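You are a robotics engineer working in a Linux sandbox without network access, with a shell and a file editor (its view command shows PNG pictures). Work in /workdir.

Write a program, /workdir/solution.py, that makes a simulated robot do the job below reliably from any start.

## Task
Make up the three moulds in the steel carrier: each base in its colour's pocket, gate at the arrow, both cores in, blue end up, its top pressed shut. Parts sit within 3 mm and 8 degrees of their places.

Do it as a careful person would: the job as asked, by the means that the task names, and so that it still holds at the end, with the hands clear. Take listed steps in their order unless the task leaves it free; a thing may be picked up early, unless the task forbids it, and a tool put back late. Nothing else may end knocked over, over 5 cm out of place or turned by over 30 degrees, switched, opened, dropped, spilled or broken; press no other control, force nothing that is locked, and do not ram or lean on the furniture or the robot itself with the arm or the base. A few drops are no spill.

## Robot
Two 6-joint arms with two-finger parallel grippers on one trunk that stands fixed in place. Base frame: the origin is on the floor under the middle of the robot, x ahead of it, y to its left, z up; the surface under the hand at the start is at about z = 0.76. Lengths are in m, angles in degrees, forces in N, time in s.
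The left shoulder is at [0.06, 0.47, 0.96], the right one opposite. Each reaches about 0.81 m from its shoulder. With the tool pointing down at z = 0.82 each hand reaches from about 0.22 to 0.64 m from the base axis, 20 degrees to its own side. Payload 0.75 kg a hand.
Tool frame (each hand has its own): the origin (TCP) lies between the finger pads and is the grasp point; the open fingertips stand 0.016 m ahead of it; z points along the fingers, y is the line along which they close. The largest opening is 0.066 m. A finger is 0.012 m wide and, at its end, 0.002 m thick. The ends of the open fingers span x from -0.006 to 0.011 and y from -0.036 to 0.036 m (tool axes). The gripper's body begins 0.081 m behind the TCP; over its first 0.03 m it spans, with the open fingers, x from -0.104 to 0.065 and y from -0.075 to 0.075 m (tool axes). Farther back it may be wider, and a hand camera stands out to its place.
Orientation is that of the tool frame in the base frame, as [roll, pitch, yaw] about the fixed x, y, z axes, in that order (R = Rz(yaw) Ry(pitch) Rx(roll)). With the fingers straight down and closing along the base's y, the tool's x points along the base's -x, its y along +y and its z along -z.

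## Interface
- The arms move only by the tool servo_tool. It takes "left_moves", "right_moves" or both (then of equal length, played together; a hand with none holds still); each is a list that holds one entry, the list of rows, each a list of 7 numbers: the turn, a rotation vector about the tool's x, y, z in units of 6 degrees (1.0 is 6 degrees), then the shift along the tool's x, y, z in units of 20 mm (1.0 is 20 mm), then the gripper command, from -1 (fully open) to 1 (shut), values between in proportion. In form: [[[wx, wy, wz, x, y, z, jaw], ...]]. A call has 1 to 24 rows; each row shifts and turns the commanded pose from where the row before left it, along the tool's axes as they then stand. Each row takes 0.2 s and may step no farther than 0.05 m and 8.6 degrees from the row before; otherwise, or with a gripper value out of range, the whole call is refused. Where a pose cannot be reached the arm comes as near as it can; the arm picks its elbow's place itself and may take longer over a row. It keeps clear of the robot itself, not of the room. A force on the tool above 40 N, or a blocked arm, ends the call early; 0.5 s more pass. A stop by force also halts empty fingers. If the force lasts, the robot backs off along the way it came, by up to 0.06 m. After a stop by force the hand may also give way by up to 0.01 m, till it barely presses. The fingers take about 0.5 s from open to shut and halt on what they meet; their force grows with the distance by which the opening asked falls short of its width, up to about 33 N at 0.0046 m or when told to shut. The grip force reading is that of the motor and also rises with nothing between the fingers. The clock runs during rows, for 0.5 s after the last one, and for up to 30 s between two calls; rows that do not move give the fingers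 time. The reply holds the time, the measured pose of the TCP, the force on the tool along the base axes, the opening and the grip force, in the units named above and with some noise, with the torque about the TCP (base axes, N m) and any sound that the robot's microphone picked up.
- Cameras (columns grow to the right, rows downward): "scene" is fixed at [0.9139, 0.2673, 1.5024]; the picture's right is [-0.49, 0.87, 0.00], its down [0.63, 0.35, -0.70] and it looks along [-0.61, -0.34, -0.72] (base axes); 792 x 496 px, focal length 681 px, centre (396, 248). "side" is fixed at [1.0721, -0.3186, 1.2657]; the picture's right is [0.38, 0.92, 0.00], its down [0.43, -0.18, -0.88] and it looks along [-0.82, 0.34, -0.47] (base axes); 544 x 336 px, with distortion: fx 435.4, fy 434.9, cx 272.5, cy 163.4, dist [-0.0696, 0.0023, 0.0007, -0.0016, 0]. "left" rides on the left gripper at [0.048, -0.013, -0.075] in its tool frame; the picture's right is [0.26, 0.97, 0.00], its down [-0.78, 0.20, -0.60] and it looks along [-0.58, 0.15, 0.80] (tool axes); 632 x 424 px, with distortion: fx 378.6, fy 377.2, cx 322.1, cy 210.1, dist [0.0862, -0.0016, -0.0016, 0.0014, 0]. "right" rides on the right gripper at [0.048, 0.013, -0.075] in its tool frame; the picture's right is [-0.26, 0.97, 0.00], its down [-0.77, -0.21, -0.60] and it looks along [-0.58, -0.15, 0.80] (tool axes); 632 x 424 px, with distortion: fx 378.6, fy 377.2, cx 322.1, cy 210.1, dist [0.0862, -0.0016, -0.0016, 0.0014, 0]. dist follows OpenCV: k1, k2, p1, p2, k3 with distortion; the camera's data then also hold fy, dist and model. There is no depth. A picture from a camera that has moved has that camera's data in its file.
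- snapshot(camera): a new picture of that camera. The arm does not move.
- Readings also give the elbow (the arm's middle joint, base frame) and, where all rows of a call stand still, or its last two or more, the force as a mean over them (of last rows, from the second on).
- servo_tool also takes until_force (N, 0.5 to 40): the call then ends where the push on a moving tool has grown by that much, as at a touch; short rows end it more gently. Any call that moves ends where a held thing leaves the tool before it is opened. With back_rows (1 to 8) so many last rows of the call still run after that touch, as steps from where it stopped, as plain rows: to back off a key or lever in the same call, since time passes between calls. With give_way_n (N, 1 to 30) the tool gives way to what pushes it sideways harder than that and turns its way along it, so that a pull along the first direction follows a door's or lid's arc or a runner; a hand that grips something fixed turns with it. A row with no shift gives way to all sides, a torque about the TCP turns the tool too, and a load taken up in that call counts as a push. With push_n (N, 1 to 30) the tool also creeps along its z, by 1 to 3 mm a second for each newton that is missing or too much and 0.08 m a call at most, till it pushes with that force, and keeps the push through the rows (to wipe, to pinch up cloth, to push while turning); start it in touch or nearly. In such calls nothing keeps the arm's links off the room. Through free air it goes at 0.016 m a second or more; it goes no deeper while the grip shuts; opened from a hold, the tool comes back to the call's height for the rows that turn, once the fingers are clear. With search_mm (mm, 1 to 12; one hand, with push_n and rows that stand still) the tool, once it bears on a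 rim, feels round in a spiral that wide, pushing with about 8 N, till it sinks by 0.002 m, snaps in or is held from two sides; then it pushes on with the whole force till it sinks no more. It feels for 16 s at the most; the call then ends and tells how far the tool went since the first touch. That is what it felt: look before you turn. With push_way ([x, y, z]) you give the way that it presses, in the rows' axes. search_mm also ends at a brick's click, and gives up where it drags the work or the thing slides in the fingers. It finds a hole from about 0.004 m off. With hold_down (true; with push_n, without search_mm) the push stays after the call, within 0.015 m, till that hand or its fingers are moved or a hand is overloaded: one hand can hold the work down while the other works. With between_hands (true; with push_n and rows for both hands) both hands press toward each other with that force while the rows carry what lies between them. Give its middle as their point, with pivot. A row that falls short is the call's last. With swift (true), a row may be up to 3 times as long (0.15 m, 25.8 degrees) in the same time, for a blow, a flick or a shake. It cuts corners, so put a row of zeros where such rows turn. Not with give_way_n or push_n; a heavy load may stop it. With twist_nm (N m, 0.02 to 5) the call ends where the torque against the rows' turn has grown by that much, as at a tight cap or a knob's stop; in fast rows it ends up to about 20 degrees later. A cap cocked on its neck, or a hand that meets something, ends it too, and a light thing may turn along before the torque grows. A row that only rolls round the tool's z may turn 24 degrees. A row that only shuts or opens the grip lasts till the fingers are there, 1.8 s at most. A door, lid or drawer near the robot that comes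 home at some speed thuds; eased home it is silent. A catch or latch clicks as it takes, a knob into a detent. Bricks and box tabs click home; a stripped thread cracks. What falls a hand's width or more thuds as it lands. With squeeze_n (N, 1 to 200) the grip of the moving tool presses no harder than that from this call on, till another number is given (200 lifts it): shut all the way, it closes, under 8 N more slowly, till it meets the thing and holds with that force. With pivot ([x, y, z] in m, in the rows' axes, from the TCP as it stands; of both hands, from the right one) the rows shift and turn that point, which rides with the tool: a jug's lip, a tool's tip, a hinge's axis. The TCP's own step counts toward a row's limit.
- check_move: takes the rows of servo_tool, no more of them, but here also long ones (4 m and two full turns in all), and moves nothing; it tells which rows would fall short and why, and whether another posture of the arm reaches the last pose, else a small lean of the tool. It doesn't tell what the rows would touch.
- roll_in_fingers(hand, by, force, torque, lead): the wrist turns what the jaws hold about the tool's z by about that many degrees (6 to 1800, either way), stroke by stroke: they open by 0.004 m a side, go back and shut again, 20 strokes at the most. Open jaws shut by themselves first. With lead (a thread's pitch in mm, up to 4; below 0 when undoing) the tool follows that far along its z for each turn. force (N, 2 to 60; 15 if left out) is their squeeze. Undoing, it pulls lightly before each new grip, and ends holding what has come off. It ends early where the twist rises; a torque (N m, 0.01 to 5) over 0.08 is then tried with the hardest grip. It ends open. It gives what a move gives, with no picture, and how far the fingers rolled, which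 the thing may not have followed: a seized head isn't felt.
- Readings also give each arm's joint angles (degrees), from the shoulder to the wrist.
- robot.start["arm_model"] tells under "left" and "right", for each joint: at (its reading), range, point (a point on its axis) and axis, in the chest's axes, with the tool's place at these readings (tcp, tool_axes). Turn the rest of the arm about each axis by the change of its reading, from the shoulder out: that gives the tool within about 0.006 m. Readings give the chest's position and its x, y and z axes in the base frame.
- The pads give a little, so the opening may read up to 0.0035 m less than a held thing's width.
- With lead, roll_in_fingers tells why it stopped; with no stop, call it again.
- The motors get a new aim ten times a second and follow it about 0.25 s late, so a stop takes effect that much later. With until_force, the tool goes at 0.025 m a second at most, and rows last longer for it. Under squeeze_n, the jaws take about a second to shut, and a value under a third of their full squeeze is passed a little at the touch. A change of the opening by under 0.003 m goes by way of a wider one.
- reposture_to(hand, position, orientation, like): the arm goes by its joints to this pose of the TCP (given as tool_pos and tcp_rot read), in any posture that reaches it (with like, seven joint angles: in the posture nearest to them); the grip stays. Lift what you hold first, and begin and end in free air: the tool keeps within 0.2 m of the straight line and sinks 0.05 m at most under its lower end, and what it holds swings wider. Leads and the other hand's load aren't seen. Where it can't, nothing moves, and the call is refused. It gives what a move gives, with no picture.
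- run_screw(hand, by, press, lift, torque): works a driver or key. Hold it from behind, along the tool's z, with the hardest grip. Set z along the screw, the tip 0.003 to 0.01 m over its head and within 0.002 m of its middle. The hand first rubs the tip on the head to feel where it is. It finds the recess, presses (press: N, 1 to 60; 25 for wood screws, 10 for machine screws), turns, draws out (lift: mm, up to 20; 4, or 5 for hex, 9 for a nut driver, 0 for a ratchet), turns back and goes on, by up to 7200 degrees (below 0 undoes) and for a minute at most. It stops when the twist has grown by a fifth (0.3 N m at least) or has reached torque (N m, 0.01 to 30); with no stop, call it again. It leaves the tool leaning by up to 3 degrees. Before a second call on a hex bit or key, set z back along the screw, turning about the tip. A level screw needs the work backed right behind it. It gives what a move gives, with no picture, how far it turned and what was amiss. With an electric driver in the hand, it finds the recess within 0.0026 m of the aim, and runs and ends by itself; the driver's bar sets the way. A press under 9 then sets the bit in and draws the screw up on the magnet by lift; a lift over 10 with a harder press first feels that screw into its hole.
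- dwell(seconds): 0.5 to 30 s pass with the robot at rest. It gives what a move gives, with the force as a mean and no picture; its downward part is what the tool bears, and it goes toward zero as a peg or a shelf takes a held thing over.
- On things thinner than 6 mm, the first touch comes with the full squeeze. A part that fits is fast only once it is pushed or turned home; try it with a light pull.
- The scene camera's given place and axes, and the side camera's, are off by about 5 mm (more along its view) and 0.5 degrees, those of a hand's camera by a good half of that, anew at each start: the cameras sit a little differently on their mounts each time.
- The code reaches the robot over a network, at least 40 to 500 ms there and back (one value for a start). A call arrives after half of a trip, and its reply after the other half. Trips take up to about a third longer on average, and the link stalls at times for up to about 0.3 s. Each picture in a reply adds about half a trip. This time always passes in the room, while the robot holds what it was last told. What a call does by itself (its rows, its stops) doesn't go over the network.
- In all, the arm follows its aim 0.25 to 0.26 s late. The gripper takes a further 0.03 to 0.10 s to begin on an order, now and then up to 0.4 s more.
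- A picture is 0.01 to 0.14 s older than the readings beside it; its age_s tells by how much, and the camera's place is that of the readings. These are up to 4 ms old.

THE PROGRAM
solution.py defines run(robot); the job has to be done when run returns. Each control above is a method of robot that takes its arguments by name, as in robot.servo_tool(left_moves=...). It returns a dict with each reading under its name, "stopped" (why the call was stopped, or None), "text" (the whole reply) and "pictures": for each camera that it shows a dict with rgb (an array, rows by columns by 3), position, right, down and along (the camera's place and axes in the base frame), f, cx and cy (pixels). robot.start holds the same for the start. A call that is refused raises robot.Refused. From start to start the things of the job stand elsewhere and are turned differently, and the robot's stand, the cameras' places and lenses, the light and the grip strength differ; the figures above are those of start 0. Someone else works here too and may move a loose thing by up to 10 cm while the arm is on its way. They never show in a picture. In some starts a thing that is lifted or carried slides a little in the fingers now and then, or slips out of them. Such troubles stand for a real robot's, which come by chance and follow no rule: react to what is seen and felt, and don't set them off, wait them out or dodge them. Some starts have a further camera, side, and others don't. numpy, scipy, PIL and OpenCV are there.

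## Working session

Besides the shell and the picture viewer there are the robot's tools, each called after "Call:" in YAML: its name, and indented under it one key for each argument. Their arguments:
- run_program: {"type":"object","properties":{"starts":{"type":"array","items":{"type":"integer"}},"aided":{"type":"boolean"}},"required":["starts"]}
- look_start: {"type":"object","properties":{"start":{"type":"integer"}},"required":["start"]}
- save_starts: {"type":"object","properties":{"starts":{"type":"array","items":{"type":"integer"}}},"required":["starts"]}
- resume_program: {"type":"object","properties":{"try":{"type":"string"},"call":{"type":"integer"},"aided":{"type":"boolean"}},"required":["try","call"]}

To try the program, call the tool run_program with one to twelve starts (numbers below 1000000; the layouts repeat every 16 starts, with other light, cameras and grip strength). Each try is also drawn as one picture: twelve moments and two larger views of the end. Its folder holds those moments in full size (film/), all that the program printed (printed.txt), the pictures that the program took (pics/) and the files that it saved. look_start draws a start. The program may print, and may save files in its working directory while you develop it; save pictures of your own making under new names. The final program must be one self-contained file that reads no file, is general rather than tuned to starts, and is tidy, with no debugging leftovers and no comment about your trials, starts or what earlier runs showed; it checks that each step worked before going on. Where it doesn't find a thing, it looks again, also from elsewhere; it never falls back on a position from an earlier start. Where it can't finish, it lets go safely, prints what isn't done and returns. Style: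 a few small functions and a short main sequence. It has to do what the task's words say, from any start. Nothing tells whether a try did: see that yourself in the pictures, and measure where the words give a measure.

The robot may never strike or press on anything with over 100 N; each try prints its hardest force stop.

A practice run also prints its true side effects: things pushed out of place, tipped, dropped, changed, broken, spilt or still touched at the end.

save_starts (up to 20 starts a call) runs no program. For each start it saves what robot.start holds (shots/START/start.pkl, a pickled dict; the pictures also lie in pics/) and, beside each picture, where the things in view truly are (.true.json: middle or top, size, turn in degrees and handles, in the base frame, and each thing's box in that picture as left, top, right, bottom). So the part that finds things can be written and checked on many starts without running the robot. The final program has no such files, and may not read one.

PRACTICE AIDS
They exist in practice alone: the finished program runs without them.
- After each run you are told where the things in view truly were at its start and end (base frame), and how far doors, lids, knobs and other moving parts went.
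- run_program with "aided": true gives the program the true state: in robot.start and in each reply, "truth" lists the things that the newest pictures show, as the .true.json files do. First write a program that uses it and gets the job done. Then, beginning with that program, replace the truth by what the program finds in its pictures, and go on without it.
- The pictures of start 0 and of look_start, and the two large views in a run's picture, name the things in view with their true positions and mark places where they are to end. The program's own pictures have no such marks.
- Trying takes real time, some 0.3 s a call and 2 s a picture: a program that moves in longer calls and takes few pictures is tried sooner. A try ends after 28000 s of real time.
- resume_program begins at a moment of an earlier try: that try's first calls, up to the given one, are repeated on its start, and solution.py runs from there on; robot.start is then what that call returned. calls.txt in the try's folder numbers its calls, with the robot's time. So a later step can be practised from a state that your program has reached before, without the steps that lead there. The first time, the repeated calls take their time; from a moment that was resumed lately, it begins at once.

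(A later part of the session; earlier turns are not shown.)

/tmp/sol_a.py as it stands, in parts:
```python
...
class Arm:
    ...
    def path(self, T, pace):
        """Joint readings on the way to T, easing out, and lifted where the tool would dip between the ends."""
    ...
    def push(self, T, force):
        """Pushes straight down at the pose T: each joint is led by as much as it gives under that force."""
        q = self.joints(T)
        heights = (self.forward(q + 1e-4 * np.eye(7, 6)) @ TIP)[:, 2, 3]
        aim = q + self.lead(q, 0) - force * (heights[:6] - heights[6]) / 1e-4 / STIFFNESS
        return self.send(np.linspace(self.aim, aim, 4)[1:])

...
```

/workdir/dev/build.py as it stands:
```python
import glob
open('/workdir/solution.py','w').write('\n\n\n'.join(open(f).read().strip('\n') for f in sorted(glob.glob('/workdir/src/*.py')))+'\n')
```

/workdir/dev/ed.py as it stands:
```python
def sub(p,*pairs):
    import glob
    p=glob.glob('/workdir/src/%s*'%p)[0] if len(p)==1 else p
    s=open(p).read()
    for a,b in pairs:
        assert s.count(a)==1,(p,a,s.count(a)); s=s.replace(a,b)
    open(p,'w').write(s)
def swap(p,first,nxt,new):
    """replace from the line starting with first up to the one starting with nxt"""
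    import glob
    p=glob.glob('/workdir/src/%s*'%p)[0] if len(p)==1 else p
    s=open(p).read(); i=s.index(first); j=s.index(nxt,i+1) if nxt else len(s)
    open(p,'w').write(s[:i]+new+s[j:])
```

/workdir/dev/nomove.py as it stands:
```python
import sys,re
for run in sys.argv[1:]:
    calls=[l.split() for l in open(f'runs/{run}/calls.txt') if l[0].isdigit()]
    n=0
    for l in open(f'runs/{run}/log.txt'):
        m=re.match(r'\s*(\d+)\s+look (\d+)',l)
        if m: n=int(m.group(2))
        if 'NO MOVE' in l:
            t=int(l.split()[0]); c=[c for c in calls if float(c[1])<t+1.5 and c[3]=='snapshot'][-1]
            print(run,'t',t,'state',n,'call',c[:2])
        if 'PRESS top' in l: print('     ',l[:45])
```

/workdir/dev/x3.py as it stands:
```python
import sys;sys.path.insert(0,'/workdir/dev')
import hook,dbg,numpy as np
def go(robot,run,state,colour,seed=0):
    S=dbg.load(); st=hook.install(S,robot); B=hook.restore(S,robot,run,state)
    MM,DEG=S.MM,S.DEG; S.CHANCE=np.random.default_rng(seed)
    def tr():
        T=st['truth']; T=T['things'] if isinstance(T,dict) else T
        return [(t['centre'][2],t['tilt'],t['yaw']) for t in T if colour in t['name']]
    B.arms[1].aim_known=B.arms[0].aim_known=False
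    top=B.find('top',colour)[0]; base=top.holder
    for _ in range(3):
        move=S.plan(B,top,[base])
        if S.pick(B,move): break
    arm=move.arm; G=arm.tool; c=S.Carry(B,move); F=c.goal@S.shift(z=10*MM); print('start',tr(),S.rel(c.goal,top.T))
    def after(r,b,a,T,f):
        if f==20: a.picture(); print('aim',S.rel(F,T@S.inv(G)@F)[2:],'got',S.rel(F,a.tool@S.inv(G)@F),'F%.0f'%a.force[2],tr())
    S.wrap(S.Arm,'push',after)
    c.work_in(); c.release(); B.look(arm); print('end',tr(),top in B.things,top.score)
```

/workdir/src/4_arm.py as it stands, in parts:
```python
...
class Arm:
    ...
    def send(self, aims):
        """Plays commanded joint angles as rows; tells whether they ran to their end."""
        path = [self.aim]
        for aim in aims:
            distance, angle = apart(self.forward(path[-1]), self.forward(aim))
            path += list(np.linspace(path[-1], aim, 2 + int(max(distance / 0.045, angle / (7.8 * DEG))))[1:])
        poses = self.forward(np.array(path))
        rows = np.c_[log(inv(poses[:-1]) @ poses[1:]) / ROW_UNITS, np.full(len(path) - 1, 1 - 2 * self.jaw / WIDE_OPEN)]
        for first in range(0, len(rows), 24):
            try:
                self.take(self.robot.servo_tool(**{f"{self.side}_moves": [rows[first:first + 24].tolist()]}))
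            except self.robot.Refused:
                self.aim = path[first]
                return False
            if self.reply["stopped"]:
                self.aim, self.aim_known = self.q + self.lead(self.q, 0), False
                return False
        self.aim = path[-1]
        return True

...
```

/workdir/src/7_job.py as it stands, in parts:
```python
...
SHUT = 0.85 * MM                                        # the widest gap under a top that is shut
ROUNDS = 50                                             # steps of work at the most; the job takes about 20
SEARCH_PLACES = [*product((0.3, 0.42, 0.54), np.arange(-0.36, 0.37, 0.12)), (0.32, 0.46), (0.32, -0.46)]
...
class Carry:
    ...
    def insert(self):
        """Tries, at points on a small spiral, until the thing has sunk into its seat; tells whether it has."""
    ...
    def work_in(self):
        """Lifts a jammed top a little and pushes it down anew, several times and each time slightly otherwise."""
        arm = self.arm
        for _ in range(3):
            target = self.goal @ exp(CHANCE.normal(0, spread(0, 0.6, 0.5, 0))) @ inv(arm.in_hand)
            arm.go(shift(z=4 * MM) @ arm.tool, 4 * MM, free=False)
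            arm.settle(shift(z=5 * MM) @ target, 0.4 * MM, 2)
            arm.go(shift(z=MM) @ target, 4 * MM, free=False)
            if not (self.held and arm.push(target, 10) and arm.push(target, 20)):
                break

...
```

```bash
cd /workdir; grep -c "out of reach" runs/02[2-9]*/log.txt | grep -v ":0"; python3 - <<'EOF'
import sys; sys.path.insert(0,'dev')
from ed import *
sub('4',('''            if self.reply["stopped"]:
                self.aim, self.aim_known = self.q''','''            if self.reply["stopped"] or "out of reach" in self.reply["text"]:
                self.aim, self.aim_known = self.q'''))
sub('7',('''            if not (self.held and arm.push(target, 10) and arm.push(target, 20)):
''','''            if not (self.held and all(arm.push(target, force) for force in (10, 20, 2))):
'''),
('ROUNDS = 50  ','ROUNDS = 60  '))
EOF
grep -h "out of reach" runs/0[01]*/log.txt runs/021*/log.txt | cut -c1-200 | tail -5; python3 dev/nomove.py 029_start123 029_start125 029_start131
```

```text
runs/026_start107/log.txt:1
runs/029_start123/log.txt:1
runs/029_start125/log.txt:1
1013    TEXT right hand out of reach, approached as far as the arm can: row 4 (row 4: the arm would meet the robot's body; short by 0.016 m and 0.0 degrees)
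029_start123 t 1073 state 166 call ['683', '1073.2']
      1098   PRESS top brown False gap 1.54  0.99 [
      1179   PRESS top purple True gap 0.56  0.99 [
      1218   PRESS top pink True gap 0.02  0.98 [-0
029_start123 t 1218 state 175 call ['768', '1218.4']
      1240   PRESS top brown True gap 0.54  0.97 [ 
029_start125 t 1376 state 193 call ['794', '1376.6']
      1395   PRESS top brown False gap 1.20  0.99 [
      1463   PRESS top purple True gap -0.13  0.99 
      1495   PRESS top pink True gap 0.02  1.00 [-0
029_start125 t 1495 state 202 call ['873', '1495.6']
      1527   PRESS top brown True gap 0.10  0.98 [ 
029_start131 t 1142 state 179 call ['747', '1142.4']
      1159   PRESS top brown False gap 1.40  0.99 [
      1221   PRESS top pink True gap 0.00  0.99 [ 0
      1240   PRESS top purple True gap 0.03  1.00 [
029_start131 t 1240 state 188 call ['821', '1241.1']
      1258   PRESS top brown True gap 0.33  0.99 [ 
```

```bash
cd /workdir; cat > solution.py <<'EOF'
import sys;sys.path.insert(0,'/workdir/dev')
import x3
def run(robot): x3.go(robot,'029_start123',166,'brown',seed=1)
EOF
```

```text
(no output)
```

Call:
resume_program:
  try: "029_start123"
  call: 683
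  aided: true

```text
start 123: the program ran to its end; ended at 1124 s after 37 calls; force stops 0; side effects: none; picture: runs/030_start123/film.png
truly, at the start (base frame, m): steel mould carrier middle [0.411, 0.083, 0.767], turned -92.0 degrees; pink mould base middle [0.311, 0.181, 0.774], turned -1.0 degrees; broad blue-tipped core middle [0.469, -0.093, 0.776], turned -104.0 degrees; narrow blue-tipped core middle [0.386, -0.075, 0.781], turned -90.0 degrees; brown mould base middle [0.275, 0.057, 0.774], turned -92.0 degrees; broad blue-tipped core middle [0.426, -0.115, 0.781], turned -90.0 degrees; narrow blue-tipped core middle [0.386, -0.115, 0.781], turned -90.0 degrees; purple mould base middle [0.322, 0.282, 0.774], turned -64.0 degrees; broad blue-tipped core middle [0.47, -0.221, 0.776], turned 145.0 degrees; narrow blue-tipped core middle [0.419, -0.191, 0.766], turned 161.0 degrees; pink mould top middle [0.29, -0.202, 0.77], turned 145.0 degrees; brown mould top middle [0.287, -0.014, 0.77], turned -76.0 degrees; purple mould top middle [0.288, -0.107, 0.77], turned -106.0 degrees; wax ring middle [0.546, 0.081, 0.767], turned -82.0 degrees; wax ring middle [0.541, 0.04, 0.767], turned -104.0 degrees; core stand middle [0.406, -0.115, 0.767], turned -90.0 degrees
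truly, at the end (base frame, m): steel mould carrier middle [0.411, 0.083, 0.767], turned -92.0 degrees; pink mould base middle [0.41, 0.157, 0.78], turned -92.0 degrees; broad blue-tipped core middle [0.412, 0.084, 0.79], turned 88.0 degrees; narrow blue-tipped core middle [0.389, 0.011, 0.79], turned -92.0 degrees; brown mould base middle [0.406, 0.084, 0.78], turned -92.0 degrees; broad blue-tipped core middle [0.41, 0.01, 0.79], turned -92.0 degrees; narrow blue-tipped core middle [0.391, 0.085, 0.79], turned 88.0 degrees; purple mould base middle [0.404, 0.01, 0.78], turned -92.0 degrees; broad blue-tipped core middle [0.416, 0.156, 0.79], turned -92.0 degrees; narrow blue-tipped core middle [0.395, 0.157, 0.79], turned 88.0 degrees; pink mould top middle [0.41, 0.157, 0.802], turned -92.0 degrees; brown mould top middle [0.406, 0.084, 0.802], turned -92.0 degrees; purple mould top middle [0.404, 0.01, 0.802], turned -90.0 degrees; wax ring middle [0.546, 0.081, 0.767], turned -82.0 degrees; wax ring middle [0.541, 0.04, 0.767], turned -104.0 degrees; steel ring tray middle [0.55, 0.03, 0.768], turned -88.0 degrees
truly, parts that move: bench scale tare button slides from 0 (shut) to 2 (open) mm: -0 at the start, -0 to -0 on the way, -0 at the end
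start [(0.78, 0, -92.0), (0.803, 0, -92.0)] [-0.  -0.  -0.2  0.  -0.   0.8]
aim [ 0.4 -0.7  0.5 -0.8] got [ 0.1 -0.3  0.2 -1.  -1.4 -1.5] F16 [(0.78, 0, -92.0), (0.802, 1, -92.0)]
aim [ 0.4  0.1  0.  -0.8] got [ 0.2 -0.2  0.4 -0.4 -1.2 -1.5] F16 [(0.78, 0, -92.0), (0.802, 0, -92.0)]
aim [-0.1  0.3  0.1 -0.8] got [-0.1  0.  -0.1 -1.  -1.3 -1.7] F16 [(0.78, 0, -92.0), (0.802, 0, -93.0)]
end [(0.78, 0, -92.0), (0.802, 0, -92.0)] True 0.9926445248920411
```

```bash
cd /workdir; tail -14 runs/030*/log.txt | cut -c1-200
```

```text
1107     go l z60.1 err [-0.5  0.9 -1.8] 0.3 F [-5.   8.1  0.1] w45.4 
1108     go l z56.1 err [ 0.3 -0.8  0. ] 0.4 F [-4.9  7.   1. ] w45.4 contact
1109     push 10 tip [ 403.6   82.9   38.3] moved [-0.3  0.   0.3 -0.  -0.2  1.3] F [ 6.4 -8.7  9.7] M [ 3.3  0.   0.6] dq [ 0.  -0.3  0.3 -0.2  0.4  0. ]
1110     push 20 tip [ 403.4   83.    38.1] moved [-0.1  0.  -0.  -0.2 -0.2  0.2] F [ 10.3 -10.5  16. ] M [ 2.9  0.  -0.5] dq [ 0.   0.9  0.8 -0.3  0.7 -0. ]
1112     push 2 tip [ 403.1   83.9   38.3] moved [ 0.  -0.1 -0.4  1.   0.2 -0.4] F [-0.9  2.5 -2.2] M [-2.1 -2.4  1.5] dq [-0.  -1.1 -0.6  0.   0.4  0.4]
1113     go l z58.8 err [ 0.5 -0.4  0.8] 0.3 F [ 1.3 -2.2 -2.6] w45.3 contact
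1114     go l z56.1 err [ 0.1  0.3 -0.4] 0.2 F [ 0.  -1.9  6.4] w45.3 contact
1116     push 10 tip [ 403.2   83.9   38.3] moved [ 0.  -0.  -0.  -0.1 -0.2  0.9] F [ 3.4 -3.   7.1] M [-0.3 -0.5  0.2] dq [-0.  -0.4  0.5 -0.2 -0.1  0.1]
1117     push 20 tip [ 403.2   84.    38.1] moved [-0.1  0.1 -0.  -0.  -0.1  0.2] F [ 7.1 -6.5 15.6] M [-0.7 -1.5  0.3] dq [-0.   0.8  0.9 -0.4  0.3  0.1]
1119     push 2 tip [ 403.1   84.1   38.4] moved [-0.1  0.1 -0.1  1.2  0.5 -0.7] F [ 0.1 -0.4 -0.4] M [ 1.   0.  -0.2] dq [-0.1 -1.1 -0.4  0.   0.2  0. ]
1120     jaw 55.8 -> 55.5 F0
1122     go l z84.9 err [ 0.3 -0.2  0.5] 0.1 F [-0.9  1.1 -3. ] w55.5 
1123     go l z100.5 err [ 0.9  1.4  0.1] 0.2 F [-7.   6.9 -0.4] w65.8 
1123   look 3 cast 0.92[ 0.2 -0.1 -0.3] babr 0.99[ 0.2  0.2 -0.4] nabl 0.96[ 0.2  0.2 -0.4] brbl 0.97[ 0.2  0.2 -0.4] tobr 0.99[ 0.3  0.2 -0.4]
```

```bash
cd /workdir; python3 dev/build.py; python3 -c "import solution"; cp solution.py dev/sol_031.py; wc -l solution.py; grep -n "#" solution.py | cut -c1-170 | head -50
```

```text
1436 solution.py
22:# ---------------------------------------------------------------- poses
62:# ---------------------------------------------------------------- the things and their shapes
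68:COUNT = dict.fromkeys(SIZE, 1) | dict.fromkeys(CORES, 3)       # of a kind and colour
82:    seen_from: float = TABLE - 0.05     # below this height it is hidden, as in the core stand
83:    holder: object = None               # the thing that it is seated in
84:    home: bool = False                  # whether a base or a top has been pressed home
86:    weight: np.ndarray = None           # what the last picture told about its pose
206:# ---------------------------------------------------------------- pictures
209:          "blue": (203, 220, 0.33), "yellow": (30, 50, 0.38)}      # range of hue, least saturation
426:    detail = stack[clear, :2] - smooth[:, :2] / smooth[:, 2:]       # what is left without the shadows
509:# ---------------------------------------------------------------- the arms
511:DOWN = turn("y", np.pi)                                 # fingers down, camera looking ahead
516:STIFFNESS = np.array([43, 265, 227, 10, 37, 10])        # of the joints' motors, in N m per radian
517:# Likely size of an arm's errors: joint offsets, bending under load, camera mount, shoulder's place.
520:PAD = shift(3 * MM, 0, 13 * MM)                         # where the fingertips grip, in the tool frame
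524:TRUNK = 0.2                                             # the wrists keep this far from the robot's axis
525:OVERHANG = (0.45, 0.33)                                 # beyond this corner hangs the wax injector's control box
721:# ---------------------------------------------------------------- what is known of the table
723:# The left hand's views of the table (x, y, height, heading, lean); the right hand's mirror them.
726:# Views of single things for calibration: height, heading, lean.
730:SURE = 4                                                # the most evidence for bare table that a cell keeps
731:# How far a thing may be from where it is expected: a known one, a seated one, a new one, a dropped one.
732:# The carrier and what sits in it are held so tightly that a glimpse of one corner cannot shift them.
736:FLOORS = TABLE + np.array([0, 10, 20, 32, 48]) * MM       # what a dropped thing may come to rest on
824:        self.plain = np.zeros(GRID_SHAPE, np.float32)   # the evidence for and against bare table
825:        self.table = np.zeros(GRID_SHAPE, np.uint8)     # where things have stood, and all between
826:        self.hints = []                                 # paint and place of what may be a lost thing
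827:        self.visited, self.failed = [], []              # places searched, tool poses that did not work
828:        self.stances, self.faces = {}, {}               # how each mould is pressed, and how high its base is felt
995:# ---------------------------------------------------------------- planning
998:PLAY = 10 * MM                                          # how much wider than a thing the fingers open
1103:# ---------------------------------------------------------------- the job
1105:ENTRY = {"base": 8 * MM, "top": 14 * MM, "broad": 18 * MM, "narrow": 18 * MM}    # depth of each seat
1108:SHUT = 0.85 * MM                                        # the widest gap under a top that is shut
1109:ROUNDS = 60                                             # steps of work at the most; the job takes about 20
```

Call:
run_program:
  starts: [20004,20005,20006,20007,20008,20009,20010,20011,20012,20013,20014,20015]

```text
start 20004: the program ran to its end; ended at 953 s after 720 calls; force stops 0; side effects: none; picture: runs/031_start20004/film.png
truly, at the start (base frame, m): steel mould carrier middle [0.455, 0.178, 0.767], turned -92.0 degrees; pink mould base middle [0.313, 0.22, 0.774], turned -86.0 degrees; broad blue-tipped core middle [0.476, -0.025, 0.781], turned -90.0 degrees; narrow blue-tipped core middle [0.49, 0.031, 0.776], turned -95.0 degrees; brown mould base middle [0.317, 0.113, 0.774], turned -10.0 degrees; broad blue-tipped core middle [0.519, -0.061, 0.776], turned -11.0 degrees; narrow blue-tipped core middle [0.436, -0.065, 0.781], turned -90.0 degrees; purple mould base middle [0.398, 0.367, 0.774], turned -94.0 degrees; broad blue-tipped core middle [0.442, -0.178, 0.776], turned 45.0 degrees; narrow blue-tipped core middle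 [0.373, -0.072, 0.776], turned -70.0 degrees; pink mould top middle [0.352, -0.176, 0.77], turned 42.0 degrees; brown mould top middle [0.328, 0.018, 0.77], turned -95.0 degrees; purple mould top middle [0.315, -0.086, 0.77], turned -96.0 degrees; core stand middle [0.456, -0.065, 0.767], turned -90.0 degrees; bench scale tare button middle [0.584, -0.175, 0.779], slid to -0.0 (shut 0.0, open 0.002); rubber stamp middle [0.59, -0.29, 0.796], turned -84.0 degrees
truly, at the end (base frame, m): steel mould carrier middle [0.455, 0.178, 0.767], turned -92.0 degrees; pink mould base middle [0.453, 0.252, 0.78], turned -92.0 degrees; broad blue-tipped core middle [0.459, 0.252, 0.79], turned 88.0 degrees; narrow blue-tipped core middle [0.434, 0.105, 0.79], turned -92.0 degrees; brown mould base middle [0.451, 0.179, 0.78], turned -92.0 degrees; broad blue-tipped core middle [0.455, 0.105, 0.79], turned -92.0 degrees; narrow blue-tipped core middle [0.438, 0.252, 0.79], turned -92.0 degrees; purple mould base middle [0.448, 0.105, 0.78], turned -92.0 degrees; broad blue-tipped core middle [0.457, 0.178, 0.79], turned 88.0 degrees; narrow blue-tipped core middle [0.436, 0.179, 0.79], turned -92.0 degrees; pink mould top middle [0.453, 0.252, 0.802], turned -92.0 degrees; brown mould top middle [0.451, 0.179, 0.802], turned -92.0 degrees; purple mould top middle [0.448, 0.105, 0.802], turned -92.0 degrees; power switch middle [0.545, 0.522, 0.964], turned to 90.0 degrees (shut 0.0, open 90.0); emergency stop middle [0.555, 0.513, 1.057], slid to 0.0 (shut 0.0, open 0.007); rubber stamp middle [0.59, -0.29, 0.796], turned -84.0 degrees
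truly, parts that move: bench scale tare button slides from 0 (shut) to 2 (open) mm: -0 at the start, -0 to -0 on the way, -0 at the end; power switch turns from 0 (shut) to 90 (open) degrees: 90 at the start, 90 to 90 on the way, 90 at the end; emergency stop slides from 0 (shut) to 7 (open) mm: 0 at the start, 0 to 0 on the way, 0 at the end
The pink base slipped out of the fingers and has to be found again.
All three moulds are made up.

start 20005: the program ran to its end; ended at 1727 s after 1351 calls; force stops 0; side effects: none; picture: runs/031_start20005/film.png
truly, at the start (base frame, m): steel mould carrier middle [0.457, 0.038, 0.767], turned -98.0 degrees; pink mould base middle [0.326, 0.109, 0.774], turned 87.0 degrees; broad blue-tipped core middle [0.476, -0.125, 0.781], turned -90.0 degrees; narrow blue-tipped core middle [0.377, -0.133, 0.776], turned -146.0 degrees; brown mould base middle [0.332, 0.025, 0.774], turned -101.0 degrees; broad blue-tipped core middle [0.519, -0.126, 0.776], turned 108.0 degrees; narrow blue-tipped core middle [0.436, -0.165, 0.781], turned -90.0 degrees; purple mould base middle [0.375, 0.222, 0.774], turned 128.0 degrees; broad blue-tipped core middle [0.519, -0.205, 0.776], turned 167.0 degrees; narrow blue-tipped core middle [0.39, -0.196, 0.776], turned 29.0 degrees; pink mould top middle [0.416, -0.317, 0.77], turned 60.0 degrees; brown mould top middle [0.341, -0.066, 0.77], turned -18.0 degrees; purple mould top middle [0.316, -0.18, 0.77], turned -87.0 degrees; talc tin lid middle [0.595, 0.15, 0.778], turned -90.0 degrees; wax ring middle [0.596, 0.031, 0.767], turned -82.0 degrees; talc tin middle [0.595, 0.15, 0.771], turned -90.0 degrees
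truly, at the end (base frame, m): steel mould carrier middle [0.457, 0.037, 0.767], turned -98.0 degrees; pink mould base middle [0.463, 0.111, 0.78], turned -98.0 degrees; broad blue-tipped core middle [0.449, -0.036, 0.79], turned -98.0 degrees; narrow blue-tipped core middle [0.428, -0.033, 0.79], turned -98.0 degrees; brown mould base middle [0.453, 0.037, 0.78], turned -98.0 degrees; broad blue-tipped core middle [0.459, 0.036, 0.79], turned 83.0 degrees; narrow blue-tipped core middle [0.438, 0.039, 0.79], turned -99.0 degrees; purple mould base middle [0.443, -0.035, 0.78], turned -98.0 degrees; broad blue-tipped core middle [0.469, 0.11, 0.79], turned 83.0 degrees; narrow blue-tipped core middle [0.448, 0.113, 0.79], turned -97.0 degrees; pink mould top middle [0.463, 0.111, 0.802], turned -96.0 degrees; brown mould top middle [0.453, 0.037, 0.802], turned -98.0 degrees; purple mould top middle [0.443, -0.035, 0.802], turned -98.0 degrees; emergency stop middle [0.555, 0.413, 1.057], slid to 0.0 (shut 0.0, open 0.007); core stand middle [0.456, -0.165, 0.767], turned -90.0 degrees; bench scale tare button middle [0.584, -0.275, 0.779], slid to -0.0 (shut 0.0, open 0.002)
truly, parts that move: emergency stop slides from 0 (shut) to 7 (open) mm: 0 at the start, 0 to 0 on the way, 0 at the end; bench scale tare button slides from 0 (shut) to 2 (open) mm: -0 at the start, -0 to -0 on the way, -0 at the end
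The pink top stands too high and is seated anew.
All three moulds are made up.

start 20006: the program ran to its end; ended at 1015 s after 667 calls; force stops 0; side effects: none; picture: runs/031_start20006/film.png
truly, at the start (base frame, m): steel mould carrier middle [0.45, 0.081, 0.767], turned -85.0 degrees; pink mould base middle [0.335, 0.168, 0.774], turned -95.0 degrees; broad blue-tipped core middle [0.476, -0.075, 0.781], turned -90.0 degrees; narrow blue-tipped core middle [0.396, -0.08, 0.776], turned 153.0 degrees; brown mould base middle [0.325, 0.072, 0.774], turned -94.0 degrees; broad blue-tipped core middle [0.513, -0.126, 0.776], turned 27.0 degrees; narrow blue-tipped core middle [0.436, -0.115, 0.781], turned -90.0 degrees; purple mould base middle [0.431, 0.307, 0.774], turned -73.0 degrees; broad blue-tipped core middle [0.489, -0.239, 0.776], turned -118.0 degrees; narrow blue-tipped core middle [0.38, -0.179, 0.776], turned 54.0 degrees; pink mould top middle [0.351, -0.261, 0.77], turned -88.0 degrees; brown mould top middle [0.323, -0.012, 0.77], turned -76.0 degrees; purple mould top middle [0.313, -0.096, 0.77], turned -92.0 degrees; rubber stamp middle [0.59, -0.34, 0.796], turned -84.0 degrees; bench scale tare button middle [0.584, -0.225, 0.779], slid to -0.0 (shut 0.0, open 0.002); core stand middle [0.456, -0.115, 0.767], turned -90.0 degrees
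truly, at the end (base frame, m): steel mould carrier middle [0.45, 0.08, 0.767], turned -85.0 degrees; pink mould base middle [0.438, 0.154, 0.78], turned -85.0 degrees; broad blue-tipped core middle [0.458, 0.007, 0.79], turned -85.0 degrees; narrow blue-tipped core middle [0.431, 0.079, 0.79], turned 96.0 degrees; brown mould base middle [0.445, 0.081, 0.78], turned -85.0 degrees; broad blue-tipped core middle [0.452, 0.082, 0.79], turned -84.0 degrees; narrow blue-tipped core middle [0.424, 0.153, 0.79], turned -84.0 degrees; purple mould base middle [0.452, 0.006, 0.78], turned -85.0 degrees; broad blue-tipped core middle [0.445, 0.155, 0.79], turned -85.0 degrees; narrow blue-tipped core middle [0.437, 0.004, 0.79], turned -85.0 degrees; pink mould top middle [0.438, 0.154, 0.802], turned -84.0 degrees; brown mould top middle [0.445, 0.081, 0.802], turned -84.0 degrees; purple mould top middle [0.452, 0.006, 0.802], turned -85.0 degrees; emergency stop middle [0.555, 0.463, 1.057], slid to 0.0 (shut 0.0, open 0.007); core stand middle [0.456, -0.115, 0.767], turned -90.0 degrees; rubber stamp middle [0.59, -0.34, 0.796], turned -84.0 degrees
truly, parts that move: bench scale tare button slides from 0 (shut) to 2 (open) mm: -0 at the start, -0 to -0 on the way, -0 at the end; emergency stop slides from 0 (shut) to 7 (open) mm: 0 at the start, 0 to 0 on the way, 0 at the end
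All three moulds are made up.

start 20007: the program ran to its end; ended at 1232 s after 717 calls; force stops 0; side effects: none; picture: runs/031_start20007/film.png
truly, at the start (base frame, m): steel mould carrier middle [0.442, 0.149, 0.767], turned -93.0 degrees; pink mould base middle [0.329, 0.234, 0.774], turned -106.0 degrees; broad blue-tipped core middle [0.46, 0.006, 0.776], turned 101.0 degrees; narrow blue-tipped core middle [0.436, -0.025, 0.781], turned -90.0 degrees; brown mould base middle [0.318, 0.109, 0.774], turned -97.0 degrees; broad blue-tipped core middle [0.52, -0.068, 0.776], turned -150.0 degrees; narrow blue-tipped core middle [0.436, -0.065, 0.781], turned -90.0 degrees; purple mould base middle [0.36, 0.328, 0.774], turned 74.0 degrees; broad blue-tipped core middle [0.497, -0.163, 0.776], turned -154.0 degrees; narrow blue-tipped core middle [0.321, -0.166, 0.776], turned 67.0 degrees; pink mould top middle [0.373, -0.237, 0.77], turned -178.0 degrees; brown mould top middle [0.331, 0.027, 0.77], turned -92.0 degrees; purple mould top middle [0.312, -0.09, 0.77], turned -89.0 degrees; core stand middle [0.456, -0.065, 0.767], turned -90.0 degrees; bench scale tare button middle [0.584, -0.175, 0.779], slid to -0.0 (shut 0.0, open 0.002); rubber stamp middle [0.59, -0.29, 0.796], turned -84.0 degrees
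truly, at the end (base frame, m): steel mould carrier middle [0.442, 0.149, 0.767], turned -93.0 degrees; pink mould base middle [0.442, 0.222, 0.78], turned -93.0 degrees; broad blue-tipped core middle [0.444, 0.148, 0.79], turned 88.0 degrees; narrow blue-tipped core middle [0.427, 0.223, 0.79], turned 87.0 degrees; brown mould base middle [0.438, 0.149, 0.78], turned -93.0 degrees; broad blue-tipped core middle [0.44, 0.074, 0.79], turned -93.0 degrees; narrow blue-tipped core middle [0.419, 0.075, 0.79], turned -93.0 degrees; purple mould base middle [0.434, 0.075, 0.78], turned -93.0 degrees; broad blue-tipped core middle [0.448, 0.222, 0.79], turned 87.0 degrees; narrow blue-tipped core middle [0.423, 0.149, 0.79], turned -92.0 degrees; pink mould top middle [0.442, 0.222, 0.802], turned -93.0 degrees; brown mould top middle [0.438, 0.149, 0.802], turned -92.0 degrees; purple mould top middle [0.434, 0.075, 0.802], turned -93.0 degrees; rubber stamp middle [0.59, -0.29, 0.796], turned -84.0 degrees; talc tin lid middle [0.595, 0.25, 0.778], turned -90.0 degrees; talc tin middle [0.595, 0.25, 0.771], turned -90.0 degrees
truly, parts that move: bench scale tare button slides from 0 (shut) to 2 (open) mm: -0 at the start, -0 to -0 on the way, -0 at the end; power switch turns from 0 (shut) to 90 (open) degrees: 90 at the start, 90 to 90 on the way, 90 at the end; top unit drawer slides from 0 (shut) to 370 (open) mm: -0 at the start, -0 to -0 on the way, -0 at the end
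All three moulds are made up.

start 20008: the program ran to its end; ended at 893 s after 694 calls; force stops 0; side effects: none; picture: runs/031_start20008/film.png
truly, at the start (base frame, m): steel mould carrier middle [0.451, 0.136, 0.767], turned -89.0 degrees; pink mould base middle [0.326, 0.21, 0.774], turned 167.0 degrees; broad blue-tipped core middle [0.476, -0.025, 0.781], turned -90.0 degrees; narrow blue-tipped core middle [0.436, -0.025, 0.781], turned -90.0 degrees; brown mould base middle [0.325, 0.119, 0.774], turned 72.0 degrees; broad blue-tipped core middle [0.514, -0.015, 0.776], turned 125.0 degrees; narrow blue-tipped core middle [0.436, -0.065, 0.781], turned -90.0 degrees; purple mould base middle [0.303, 0.349, 0.774], turned -90.0 degrees; broad blue-tipped core middle [0.514, -0.148, 0.776], turned 57.0 degrees; narrow blue-tipped core middle [0.31, -0.106, 0.776], turned -49.0 degrees; pink mould top middle [0.43, -0.233, 0.77], turned -15.0 degrees; brown mould top middle [0.326, 0.034, 0.77], turned -78.0 degrees; purple mould top middle [0.333, -0.049, 0.77], turned -94.0 degrees; core stand middle [0.456, -0.065, 0.767], turned -90.0 degrees; bench scale tare button middle [0.584, -0.175, 0.779], slid to -0.0 (shut 0.0, open 0.002); rubber stamp middle [0.59, -0.29, 0.796], turned -84.0 degrees
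truly, at the end (base frame, m): steel mould carrier middle [0.451, 0.137, 0.767], turned -89.0 degrees; pink mould base middle [0.445, 0.211, 0.78], turned -88.0 degrees; broad blue-tipped core middle [0.452, 0.137, 0.79], turned -89.0 degrees; narrow blue-tipped core middle [0.43, 0.21, 0.79], turned 91.0 degrees; brown mould base middle [0.446, 0.137, 0.78], turned -89.0 degrees; broad blue-tipped core middle [0.454, 0.063, 0.79], turned -87.0 degrees; narrow blue-tipped core middle [0.431, 0.137, 0.79], turned -89.0 degrees; purple mould base middle [0.448, 0.063, 0.78], turned -89.0 degrees; broad blue-tipped core middle [0.451, 0.21, 0.79], turned 91.0 degrees; narrow blue-tipped core middle [0.434, 0.063, 0.79], turned -88.0 degrees; pink mould top middle [0.445, 0.211, 0.802], turned -89.0 degrees; brown mould top middle [0.446, 0.137, 0.802], turned -89.0 degrees; purple mould top middle [0.448, 0.063, 0.802], turned -88.0 degrees; rubber stamp middle [0.59, -0.29, 0.796], turned -84.0 degrees; talc tin lid middle [0.595, 0.25, 0.778], turned -90.0 degrees; talc tin middle [0.595, 0.25, 0.771], turned -90.0 degrees
truly, parts that move: bench scale tare button slides from 0 (shut) to 2 (open) mm: -0 at the start, -0 to -0 on the way, -0 at the end; power switch turns from 0 (shut) to 90 (open) degrees: 90 at the start, 90 to 90 on the way, 90 at the end; top unit drawer slides from 0 (shut) to 370 (open) mm: -0 at the start, -0 to -0 on the way, -0 at the end
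All three moulds are made up.

start 20009: the program ran to its end; ended at 1121 s after 733 calls; force stops 0; side effects: none; picture: runs/031_start20009/film.png
truly, at the start (base frame, m): steel mould carrier middle [0.458, 0.16, 0.767], turned -83.0 degrees; pink mould base middle [0.309, 0.208, 0.774], turned -6.0 degrees; broad blue-tipped core middle [0.516, 0.001, 0.776], turned -131.0 degrees; narrow blue-tipped core middle [0.388, -0.076, 0.776], turned -59.0 degrees; brown mould base middle [0.325, 0.102, 0.774], turned -34.0 degrees; broad blue-tipped core middle [0.508, -0.058, 0.776], turned -122.0 degrees; narrow blue-tipped core middle [0.436, -0.065, 0.781], turned -90.0 degrees; purple mould base middle [0.345, 0.378, 0.774], turned -24.0 degrees; broad blue-tipped core middle [0.533, -0.098, 0.769], turned 86.0 degrees; narrow blue-tipped core middle [0.39, -0.108, 0.776], turned 73.0 degrees; pink mould top middle [0.404, -0.195, 0.77], turned -95.0 degrees; brown mould top middle [0.344, 0.006, 0.77], turned -90.0 degrees; purple mould top middle [0.326, -0.098, 0.77], turned 167.0 degrees; core stand middle [0.456, -0.065, 0.767], turned -90.0 degrees; bench scale tare button middle [0.584, -0.175, 0.779], slid to -0.0 (shut 0.0, open 0.002); wax ring middle [0.591, 0.09, 0.767], turned -104.0 degrees
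truly, at the end (base frame, m): steel mould carrier middle [0.458, 0.16, 0.767], turned -83.0 degrees; pink mould base middle [0.446, 0.234, 0.78], turned -83.0 degrees; broad blue-tipped core middle [0.46, 0.162, 0.79], turned -81.0 degrees; narrow blue-tipped core middle [0.431, 0.232, 0.79], turned 97.0 degrees; brown mould base middle [0.454, 0.161, 0.78], turned -83.0 degrees; broad blue-tipped core middle [0.452, 0.235, 0.79], turned -83.0 degrees; narrow blue-tipped core middle [0.449, 0.085, 0.79], turned -83.0 degrees; purple mould base middle [0.463, 0.087, 0.78], turned -83.0 degrees; broad blue-tipped core middle [0.469, 0.088, 0.79], turned -83.0 degrees; narrow blue-tipped core middle [0.439, 0.158, 0.79], turned -83.0 degrees; pink mould top middle [0.446, 0.234, 0.802], turned -83.0 degrees; brown mould top middle [0.454, 0.161, 0.802], turned -83.0 degrees; purple mould top middle [0.463, 0.087, 0.802], turned -83.0 degrees; rubber stamp middle [0.59, -0.29, 0.796], turned -84.0 degrees; talc tin lid middle [0.595, 0.25, 0.778], turned -90.0 degrees; core stand middle [0.454, -0.064, 0.767], turned -90.0 degrees
truly, parts that move: bench scale tare button slides from 0 (shut) to 2 (open) mm: -0 at the start, -0 to -0 on the way, -0 at the end; power switch turns from 0 (shut) to 90 (open) degrees: 90 at the start, 90 to 90 on the way, 90 at the end
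All three moulds are made up.

start 20010: the program ran to its end; ended at 1003 s after 746 calls; force stops 0; side effects: none; picture: runs/031_start20010/film.png
truly, at the start (base frame, m): steel mould carrier middle [0.391, 0.107, 0.767], turned -90.0 degrees; pink mould base middle [0.272, 0.204, 0.774], turned -77.0 degrees; broad blue-tipped core middle [0.452, -0.059, 0.781], turned -97.0 degrees; narrow blue-tipped core middle [0.412, -0.054, 0.781], turned -97.0 degrees; brown mould base middle [0.278, 0.066, 0.774], turned 77.0 degrees; broad blue-tipped core middle [0.447, -0.099, 0.781], turned -97.0 degrees; narrow blue-tipped core middle [0.407, -0.094, 0.781], turned -97.0 degrees; purple mould base middle [0.342, 0.283, 0.774], turned -96.0 degrees; broad blue-tipped core middle [0.461, -0.241, 0.776], turned -112.0 degrees; narrow blue-tipped core middle [0.319, -0.18, 0.776], turned 2.0 degrees; pink mould top middle [0.337, -0.256, 0.77], turned -27.0 degrees; brown mould top middle [0.275, -0.023, 0.77], turned -92.0 degrees; purple mould top middle [0.306, -0.105, 0.77], turned -106.0 degrees; talc tin lid middle [0.545, 0.2, 0.778], turned -90.0 degrees; wax ring middle [0.546, 0.081, 0.767], turned -82.0 degrees; talc tin middle [0.545, 0.2, 0.771], turned -90.0 degrees
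truly, at the end (base frame, m): steel mould carrier middle [0.391, 0.108, 0.767], turned -90.0 degrees; pink mould base middle [0.386, 0.182, 0.78], turned -90.0 degrees; broad blue-tipped core middle [0.392, 0.034, 0.79], turned -90.0 degrees; narrow blue-tipped core middle [0.371, 0.182, 0.79], turned 90.0 degrees; brown mould base middle [0.386, 0.108, 0.78], turned -90.0 degrees; broad blue-tipped core middle [0.392, 0.183, 0.79], turned -91.0 degrees; narrow blue-tipped core middle [0.371, 0.108, 0.79], turned 90.0 degrees; purple mould base middle [0.386, 0.034, 0.78], turned -90.0 degrees; broad blue-tipped core middle [0.392, 0.108, 0.79], turned 90.0 degrees; narrow blue-tipped core middle [0.371, 0.035, 0.79], turned -90.0 degrees; pink mould top middle [0.386, 0.182, 0.802], turned -91.0 degrees; brown mould top middle [0.386, 0.108, 0.802], turned -90.0 degrees; purple mould top middle [0.385, 0.035, 0.802], turned -90.0 degrees; rubber stamp middle [0.54, -0.34, 0.796], turned -84.0 degrees; bench scale tare button middle [0.534, -0.225, 0.779], slid to -0.0 (shut 0.0, open 0.002); core stand middle [0.425, -0.097, 0.767], turned -97.0 degrees
truly, parts that move: bench scale tare button slides from 0 (shut) to 2 (open) mm: -0 at the start, -0 to -0 on the way, -0 at the end
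The purple top stands too high and is seated anew.
All three moulds are made up.

start 20011: the program ran to its end; ended at 1305 s after 682 calls; force stops 0; side effects: none; picture: runs/031_start20011/film.png
truly, at the start (base frame, m): steel mould carrier middle [0.411, 0.083, 0.767], turned -92.0 degrees; pink mould base middle [0.311, 0.181, 0.774], turned -1.0 degrees; broad blue-tipped core middle [0.469, -0.093, 0.776], turned -104.0 degrees; narrow blue-tipped core middle [0.386, -0.075, 0.781], turned -90.0 degrees; brown mould base middle [0.275, 0.057, 0.774], turned -92.0 degrees; broad blue-tipped core middle [0.426, -0.115, 0.781], turned -90.0 degrees; narrow blue-tipped core middle [0.386, -0.115, 0.781], turned -90.0 degrees; purple mould base middle [0.322, 0.282, 0.774], turned -64.0 degrees; broad blue-tipped core middle [0.47, -0.221, 0.776], turned 145.0 degrees; narrow blue-tipped core middle [0.419, -0.191, 0.766], turned 161.0 degrees; pink mould top middle [0.29, -0.202, 0.77], turned 145.0 degrees; brown mould top middle [0.287, -0.014, 0.77], turned -76.0 degrees; purple mould top middle [0.288, -0.107, 0.77], turned -106.0 degrees; core stand middle [0.406, -0.115, 0.767], turned -90.0 degrees; bench scale tare button middle [0.534, -0.225, 0.779], slid to -0.0 (shut 0.0, open 0.002); rubber stamp middle [0.54, -0.34, 0.796], turned -84.0 degrees
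truly, at the end (base frame, m): steel mould carrier middle [0.411, 0.083, 0.767], turned -92.0 degrees; pink mould base middle [0.409, 0.157, 0.78], turned -92.0 degrees; broad blue-tipped core middle [0.412, 0.084, 0.79], turned 88.0 degrees; narrow blue-tipped core middle [0.389, 0.009, 0.79], turned -92.0 degrees; brown mould base middle [0.406, 0.084, 0.78], turned -92.0 degrees; broad blue-tipped core middle [0.415, 0.156, 0.79], turned -92.0 degrees; narrow blue-tipped core middle [0.391, 0.084, 0.79], turned 89.0 degrees; purple mould base middle [0.404, 0.008, 0.78], turned -92.0 degrees; broad blue-tipped core middle [0.41, 0.008, 0.79], turned 88.0 degrees; narrow blue-tipped core middle [0.394, 0.157, 0.79], turned 88.0 degrees; pink mould top middle [0.409, 0.157, 0.802], turned -92.0 degrees; brown mould top middle [0.406, 0.084, 0.802], turned -93.0 degrees; purple mould top middle [0.404, 0.008, 0.802], turned -92.0 degrees; power switch middle [0.495, 0.472, 0.964], turned to 90.0 degrees (shut 0.0, open 90.0); emergency stop middle [0.505, 0.463, 1.057], slid to 0.0 (shut 0.0, open 0.007); rubber stamp middle [0.54, -0.34, 0.796], turned -84.0 degrees
truly, parts that move: bench scale tare button slides from 0 (shut) to 2 (open) mm: -0 at the start, -0 to -0 on the way, -0 at the end; power switch turns from 0 (shut) to 90 (open) degrees: 90 at the start, 90 to 90 on the way, 90 at the end; emergency stop slides from 0 (shut) to 7 (open) mm: 0 at the start, 0 to 0 on the way, 0 at the end
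The brown top slipped out of the fingers and has to be found again.
The pink top slipped out of the fingers and has to be found again.
All three moulds are made up.

start 20012: the program ran to its end; ended at 980 s after 715 calls; force stops 0; side effects: none; picture: runs/031_start20012/film.png
truly, at the start (base frame, m): steel mould carrier middle [0.448, 0.18, 0.767], turned -93.0 degrees; pink mould base middle [0.329, 0.196, 0.774], turned -83.0 degrees; broad blue-tipped core middle [0.476, -0.025, 0.781], turned -90.0 degrees; narrow blue-tipped core middle [0.406, -0.019, 0.776], turned 45.0 degrees; brown mould base middle [0.321, 0.11, 0.774], turned 157.0 degrees; broad blue-tipped core middle [0.403, 0.032, 0.776], turned -84.0 degrees; narrow blue-tipped core middle [0.436, -0.065, 0.781], turned -90.0 degrees; purple mould base middle [0.341, 0.276, 0.774], turned -77.0 degrees; broad blue-tipped core middle [0.476, -0.105, 0.781], turned -90.0 degrees; narrow blue-tipped core middle [0.329, -0.031, 0.776], turned -114.0 degrees; pink mould top middle [0.352, -0.267, 0.77], turned 89.0 degrees; brown mould top middle [0.317, 0.017, 0.77], turned -92.0 degrees; purple mould top middle [0.326, -0.102, 0.77], turned -103.0 degrees; core stand middle [0.456, -0.065, 0.767], turned -90.0 degrees; bench scale tare button middle [0.584, -0.175, 0.779], slid to -0.0 (shut 0.0, open 0.002); wax ring middle [0.596, 0.131, 0.767], turned -82.0 degrees
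truly, at the end (base frame, m): steel mould carrier middle [0.448, 0.18, 0.767], turned -93.0 degrees; pink mould base middle [0.448, 0.255, 0.78], turned -93.0 degrees; broad blue-tipped core middle [0.446, 0.107, 0.79], turned -93.0 degrees; narrow blue-tipped core middle [0.429, 0.182, 0.79], turned 87.0 degrees; brown mould base middle [0.444, 0.181, 0.78], turned -93.0 degrees; broad blue-tipped core middle [0.454, 0.254, 0.79], turned 87.0 degrees; narrow blue-tipped core middle [0.424, 0.108, 0.79], turned -93.0 degrees; purple mould base middle [0.44, 0.107, 0.78], turned -93.0 degrees; broad blue-tipped core middle [0.45, 0.181, 0.79], turned 86.0 degrees; narrow blue-tipped core middle [0.433, 0.255, 0.79], turned 86.0 degrees; pink mould top middle [0.448, 0.255, 0.802], turned -95.0 degrees; brown mould top middle [0.444, 0.181, 0.802], turned -94.0 degrees; purple mould top middle [0.44, 0.107, 0.802], turned -94.0 degrees; rubber stamp middle [0.59, -0.29, 0.796], turned -84.0 degrees; core stand middle [0.455, -0.066, 0.767], turned -90.0 degrees; talc tin lid middle [0.595, 0.25, 0.778], turned -90.0 degrees
truly, parts that move: bench scale tare button slides from 0 (shut) to 2 (open) mm: -0 at the start, -0 to -0 on the way, -0 at the end
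The brown top stands too high and is seated anew.
All three moulds are made up.

start 20013: the program ran to its end; ended at 1043 s after 768 calls; force stops 0; side effects: none; picture: runs/031_start20013/film.png
truly, at the start (base frame, m): steel mould carrier middle [0.398, 0.126, 0.767], turned -93.0 degrees; pink mould base middle [0.279, 0.189, 0.774], turned -89.0 degrees; broad blue-tipped core middle [0.426, -0.075, 0.781], turned -90.0 degrees; narrow blue-tipped core middle [0.386, -0.075, 0.781], turned -90.0 degrees; brown mould base middle [0.284, 0.052, 0.774], turned -76.0 degrees; broad blue-tipped core middle [0.47, -0.059, 0.776], turned -98.0 degrees; narrow blue-tipped core middle [0.359, -0.02, 0.776], turned -134.0 degrees; purple mould base middle [0.319, 0.362, 0.774], turned -108.0 degrees; broad blue-tipped core middle [0.472, -0.116, 0.776], turned -74.0 degrees; narrow blue-tipped core middle [0.315, -0.157, 0.776], turned 96.0 degrees; pink mould top middle [0.299, -0.25, 0.77], turned -102.0 degrees; brown mould top middle [0.275, -0.042, 0.77], turned -85.0 degrees; purple mould top middle [0.318, -0.107, 0.77], turned -91.0 degrees; core stand middle [0.406, -0.115, 0.767], turned -90.0 degrees; wax ring middle [0.541, 0.04, 0.767], turned -104.0 degrees; wax ring middle [0.546, 0.081, 0.767], turned -82.0 degrees
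truly, at the end (base frame, m): steel mould carrier middle [0.399, 0.126, 0.767], turned -93.0 degrees; pink mould base middle [0.399, 0.2, 0.78], turned -93.0 degrees; broad blue-tipped core middle [0.405, 0.2, 0.79], turned 87.0 degrees; narrow blue-tipped core middle [0.375, 0.054, 0.79], turned -93.0 degrees; brown mould base middle [0.394, 0.126, 0.78], turned -93.0 degrees; broad blue-tipped core middle [0.397, 0.053, 0.79], turned -93.0 degrees; narrow blue-tipped core middle [0.38, 0.127, 0.79], turned -93.0 degrees; purple mould base middle [0.39, 0.053, 0.78], turned -93.0 degrees; broad blue-tipped core middle [0.401, 0.125, 0.79], turned -93.0 degrees; narrow blue-tipped core middle [0.384, 0.201, 0.79], turned 87.0 degrees; pink mould top middle [0.399, 0.2, 0.802], turned -93.0 degrees; brown mould top middle [0.394, 0.126, 0.802], turned -93.0 degrees; purple mould top middle [0.39, 0.053, 0.802], turned -93.0 degrees; rubber stamp middle [0.54, -0.34, 0.796], turned -84.0 degrees; core stand middle [0.406, -0.114, 0.767], turned -90.0 degrees; bench scale tare button middle [0.534, -0.225, 0.779], slid to -0.0 (shut 0.0, open 0.002)
truly, parts that move: bench scale tare button slides from 0 (shut) to 2 (open) mm: -0 at the start, -0 to -0 on the way, -0 at the end
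All three moulds are made up.

start 20014: the program ran to its end; ended at 1141 s after 722 calls; force stops 0; side effects: none; picture: runs/031_start20014/film.png
truly, at the start (base frame, m): steel mould carrier middle [0.458, 0.136, 0.767], turned -88.0 degrees; pink mould base middle [0.338, 0.19, 0.774], turned 11.0 degrees; broad blue-tipped core middle [0.466, -0.032, 0.781], turned -89.0 degrees; narrow blue-tipped core middle [0.426, -0.032, 0.781], turned -89.0 degrees; brown mould base middle [0.335, 0.095, 0.774], turned -99.0 degrees; broad blue-tipped core middle [0.514, -0.048, 0.776], turned -20.0 degrees; narrow blue-tipped core middle [0.426, -0.072, 0.781], turned -89.0 degrees; purple mould base middle [0.458, 0.357, 0.774], turned -73.0 degrees; broad blue-tipped core middle [0.511, -0.194, 0.776], turned -149.0 degrees; narrow blue-tipped core middle [0.474, -0.172, 0.776], turned -108.0 degrees; pink mould top middle [0.423, -0.227, 0.77], turned -84.0 degrees; brown mould top middle [0.356, 0.023, 0.77], turned -84.0 degrees; purple mould top middle [0.357, -0.102, 0.77], turned 4.0 degrees; core stand middle [0.446, -0.072, 0.767], turned -89.0 degrees; bench scale tare button middle [0.584, -0.175, 0.779], slid to -0.0 (shut 0.0, open 0.002); rubber stamp middle [0.59, -0.29, 0.796], turned -84.0 degrees
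truly, at the end (base frame, m): steel mould carrier middle [0.458, 0.136, 0.767], turned -88.0 degrees; pink mould base middle [0.452, 0.21, 0.78], turned -89.0 degrees; broad blue-tipped core middle [0.459, 0.137, 0.79], turned -88.0 degrees; narrow blue-tipped core middle [0.437, 0.21, 0.79], turned 91.0 degrees; brown mould base middle [0.453, 0.137, 0.78], turned -88.0 degrees; broad blue-tipped core middle [0.461, 0.063, 0.79], turned 91.0 degrees; narrow blue-tipped core middle [0.441, 0.062, 0.79], turned -88.0 degrees; purple mould base middle [0.455, 0.063, 0.78], turned -88.0 degrees; broad blue-tipped core middle [0.459, 0.21, 0.79], turned 91.0 degrees; narrow blue-tipped core middle [0.438, 0.137, 0.79], turned -88.0 degrees; pink mould top middle [0.452, 0.21, 0.802], turned -89.0 degrees; brown mould top middle [0.453, 0.137, 0.802], turned -88.0 degrees; purple mould top middle [0.455, 0.063, 0.802], turned -89.0 degrees; rubber stamp middle [0.59, -0.29, 0.796], turned -84.0 degrees; core stand middle [0.446, -0.071, 0.767], turned -88.0 degrees; talc tin lid middle [0.595, 0.25, 0.778], turned -90.0 degrees
truly, parts that move: bench scale tare button slides from 0 (shut) to 2 (open) mm: -0 at the start, -0 to -0 on the way, -0 at the end
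All three moulds are made up.

start 20015: the program ran to its end; ended at 1051 s after 678 calls; force stops 0; side effects: none; picture: runs/031_start20015/film.png
truly, at the start (base frame, m): steel mould carrier middle [0.503, 0.205, 0.767], turned -94.0 degrees; pink mould base middle [0.383, 0.267, 0.774], turned -83.0 degrees; broad blue-tipped core middle [0.564, 0.052, 0.776], turned 42.0 degrees; narrow blue-tipped core middle [0.38, 0.036, 0.776], turned 157.0 degrees; brown mould base middle [0.381, 0.157, 0.774], turned -95.0 degrees; broad blue-tipped core middle [0.526, -0.015, 0.781], turned -90.0 degrees; narrow blue-tipped core middle [0.349, 0.036, 0.776], turned -7.0 degrees; purple mould base middle [0.442, 0.406, 0.774], turned 91.0 degrees; broad blue-tipped core middle [0.53, -0.122, 0.776], turned -32.0 degrees; narrow blue-tipped core middle [0.536, -0.175, 0.776], turned -89.0 degrees; pink mould top middle [0.399, -0.14, 0.77], turned -97.0 degrees; brown mould top middle [0.394, 0.09, 0.77], turned -94.0 degrees; purple mould top middle [0.379, -0.031, 0.77], turned -86.0 degrees; core stand middle [0.506, -0.015, 0.767], turned -90.0 degrees; bench scale tare button middle [0.634, -0.125, 0.779], slid to -0.0 (shut 0.0, open 0.002); rubber stamp middle [0.64, -0.24, 0.796], turned -84.0 degrees
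truly, at the end (base frame, m): steel mould carrier middle [0.503, 0.205, 0.767], turned -94.0 degrees; pink mould base middle [0.504, 0.278, 0.78], turned -94.0 degrees; broad blue-tipped core middle [0.505, 0.204, 0.79], turned -94.0 degrees; narrow blue-tipped core middle [0.479, 0.133, 0.79], turned -94.0 degrees; brown mould base middle [0.499, 0.204, 0.78], turned -94.0 degrees; broad blue-tipped core middle [0.51, 0.277, 0.79], turned -94.0 degrees; narrow blue-tipped core middle [0.484, 0.205, 0.79], turned -94.0 degrees; purple mould base middle [0.493, 0.132, 0.78], turned -94.0 degrees; broad blue-tipped core middle [0.499, 0.131, 0.79], turned 86.0 degrees; narrow blue-tipped core middle [0.489, 0.279, 0.79], turned 86.0 degrees; pink mould top middle [0.504, 0.278, 0.802], turned -94.0 degrees; brown mould top middle [0.499, 0.204, 0.802], turned -94.0 degrees; purple mould top middle [0.493, 0.132, 0.802], turned -94.0 degrees; talc tin lid middle [0.645, 0.3, 0.778], turned -90.0 degrees; rubber stamp middle [0.64, -0.24, 0.796], turned -84.0 degrees; talc tin middle [0.645, 0.3, 0.771], turned -90.0 degrees
truly, parts that move: bench scale tare button slides from 0 (shut) to 2 (open) mm: -0 at the start, -0 to -0 on the way, -0 at the end
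All three moulds are made up.
```

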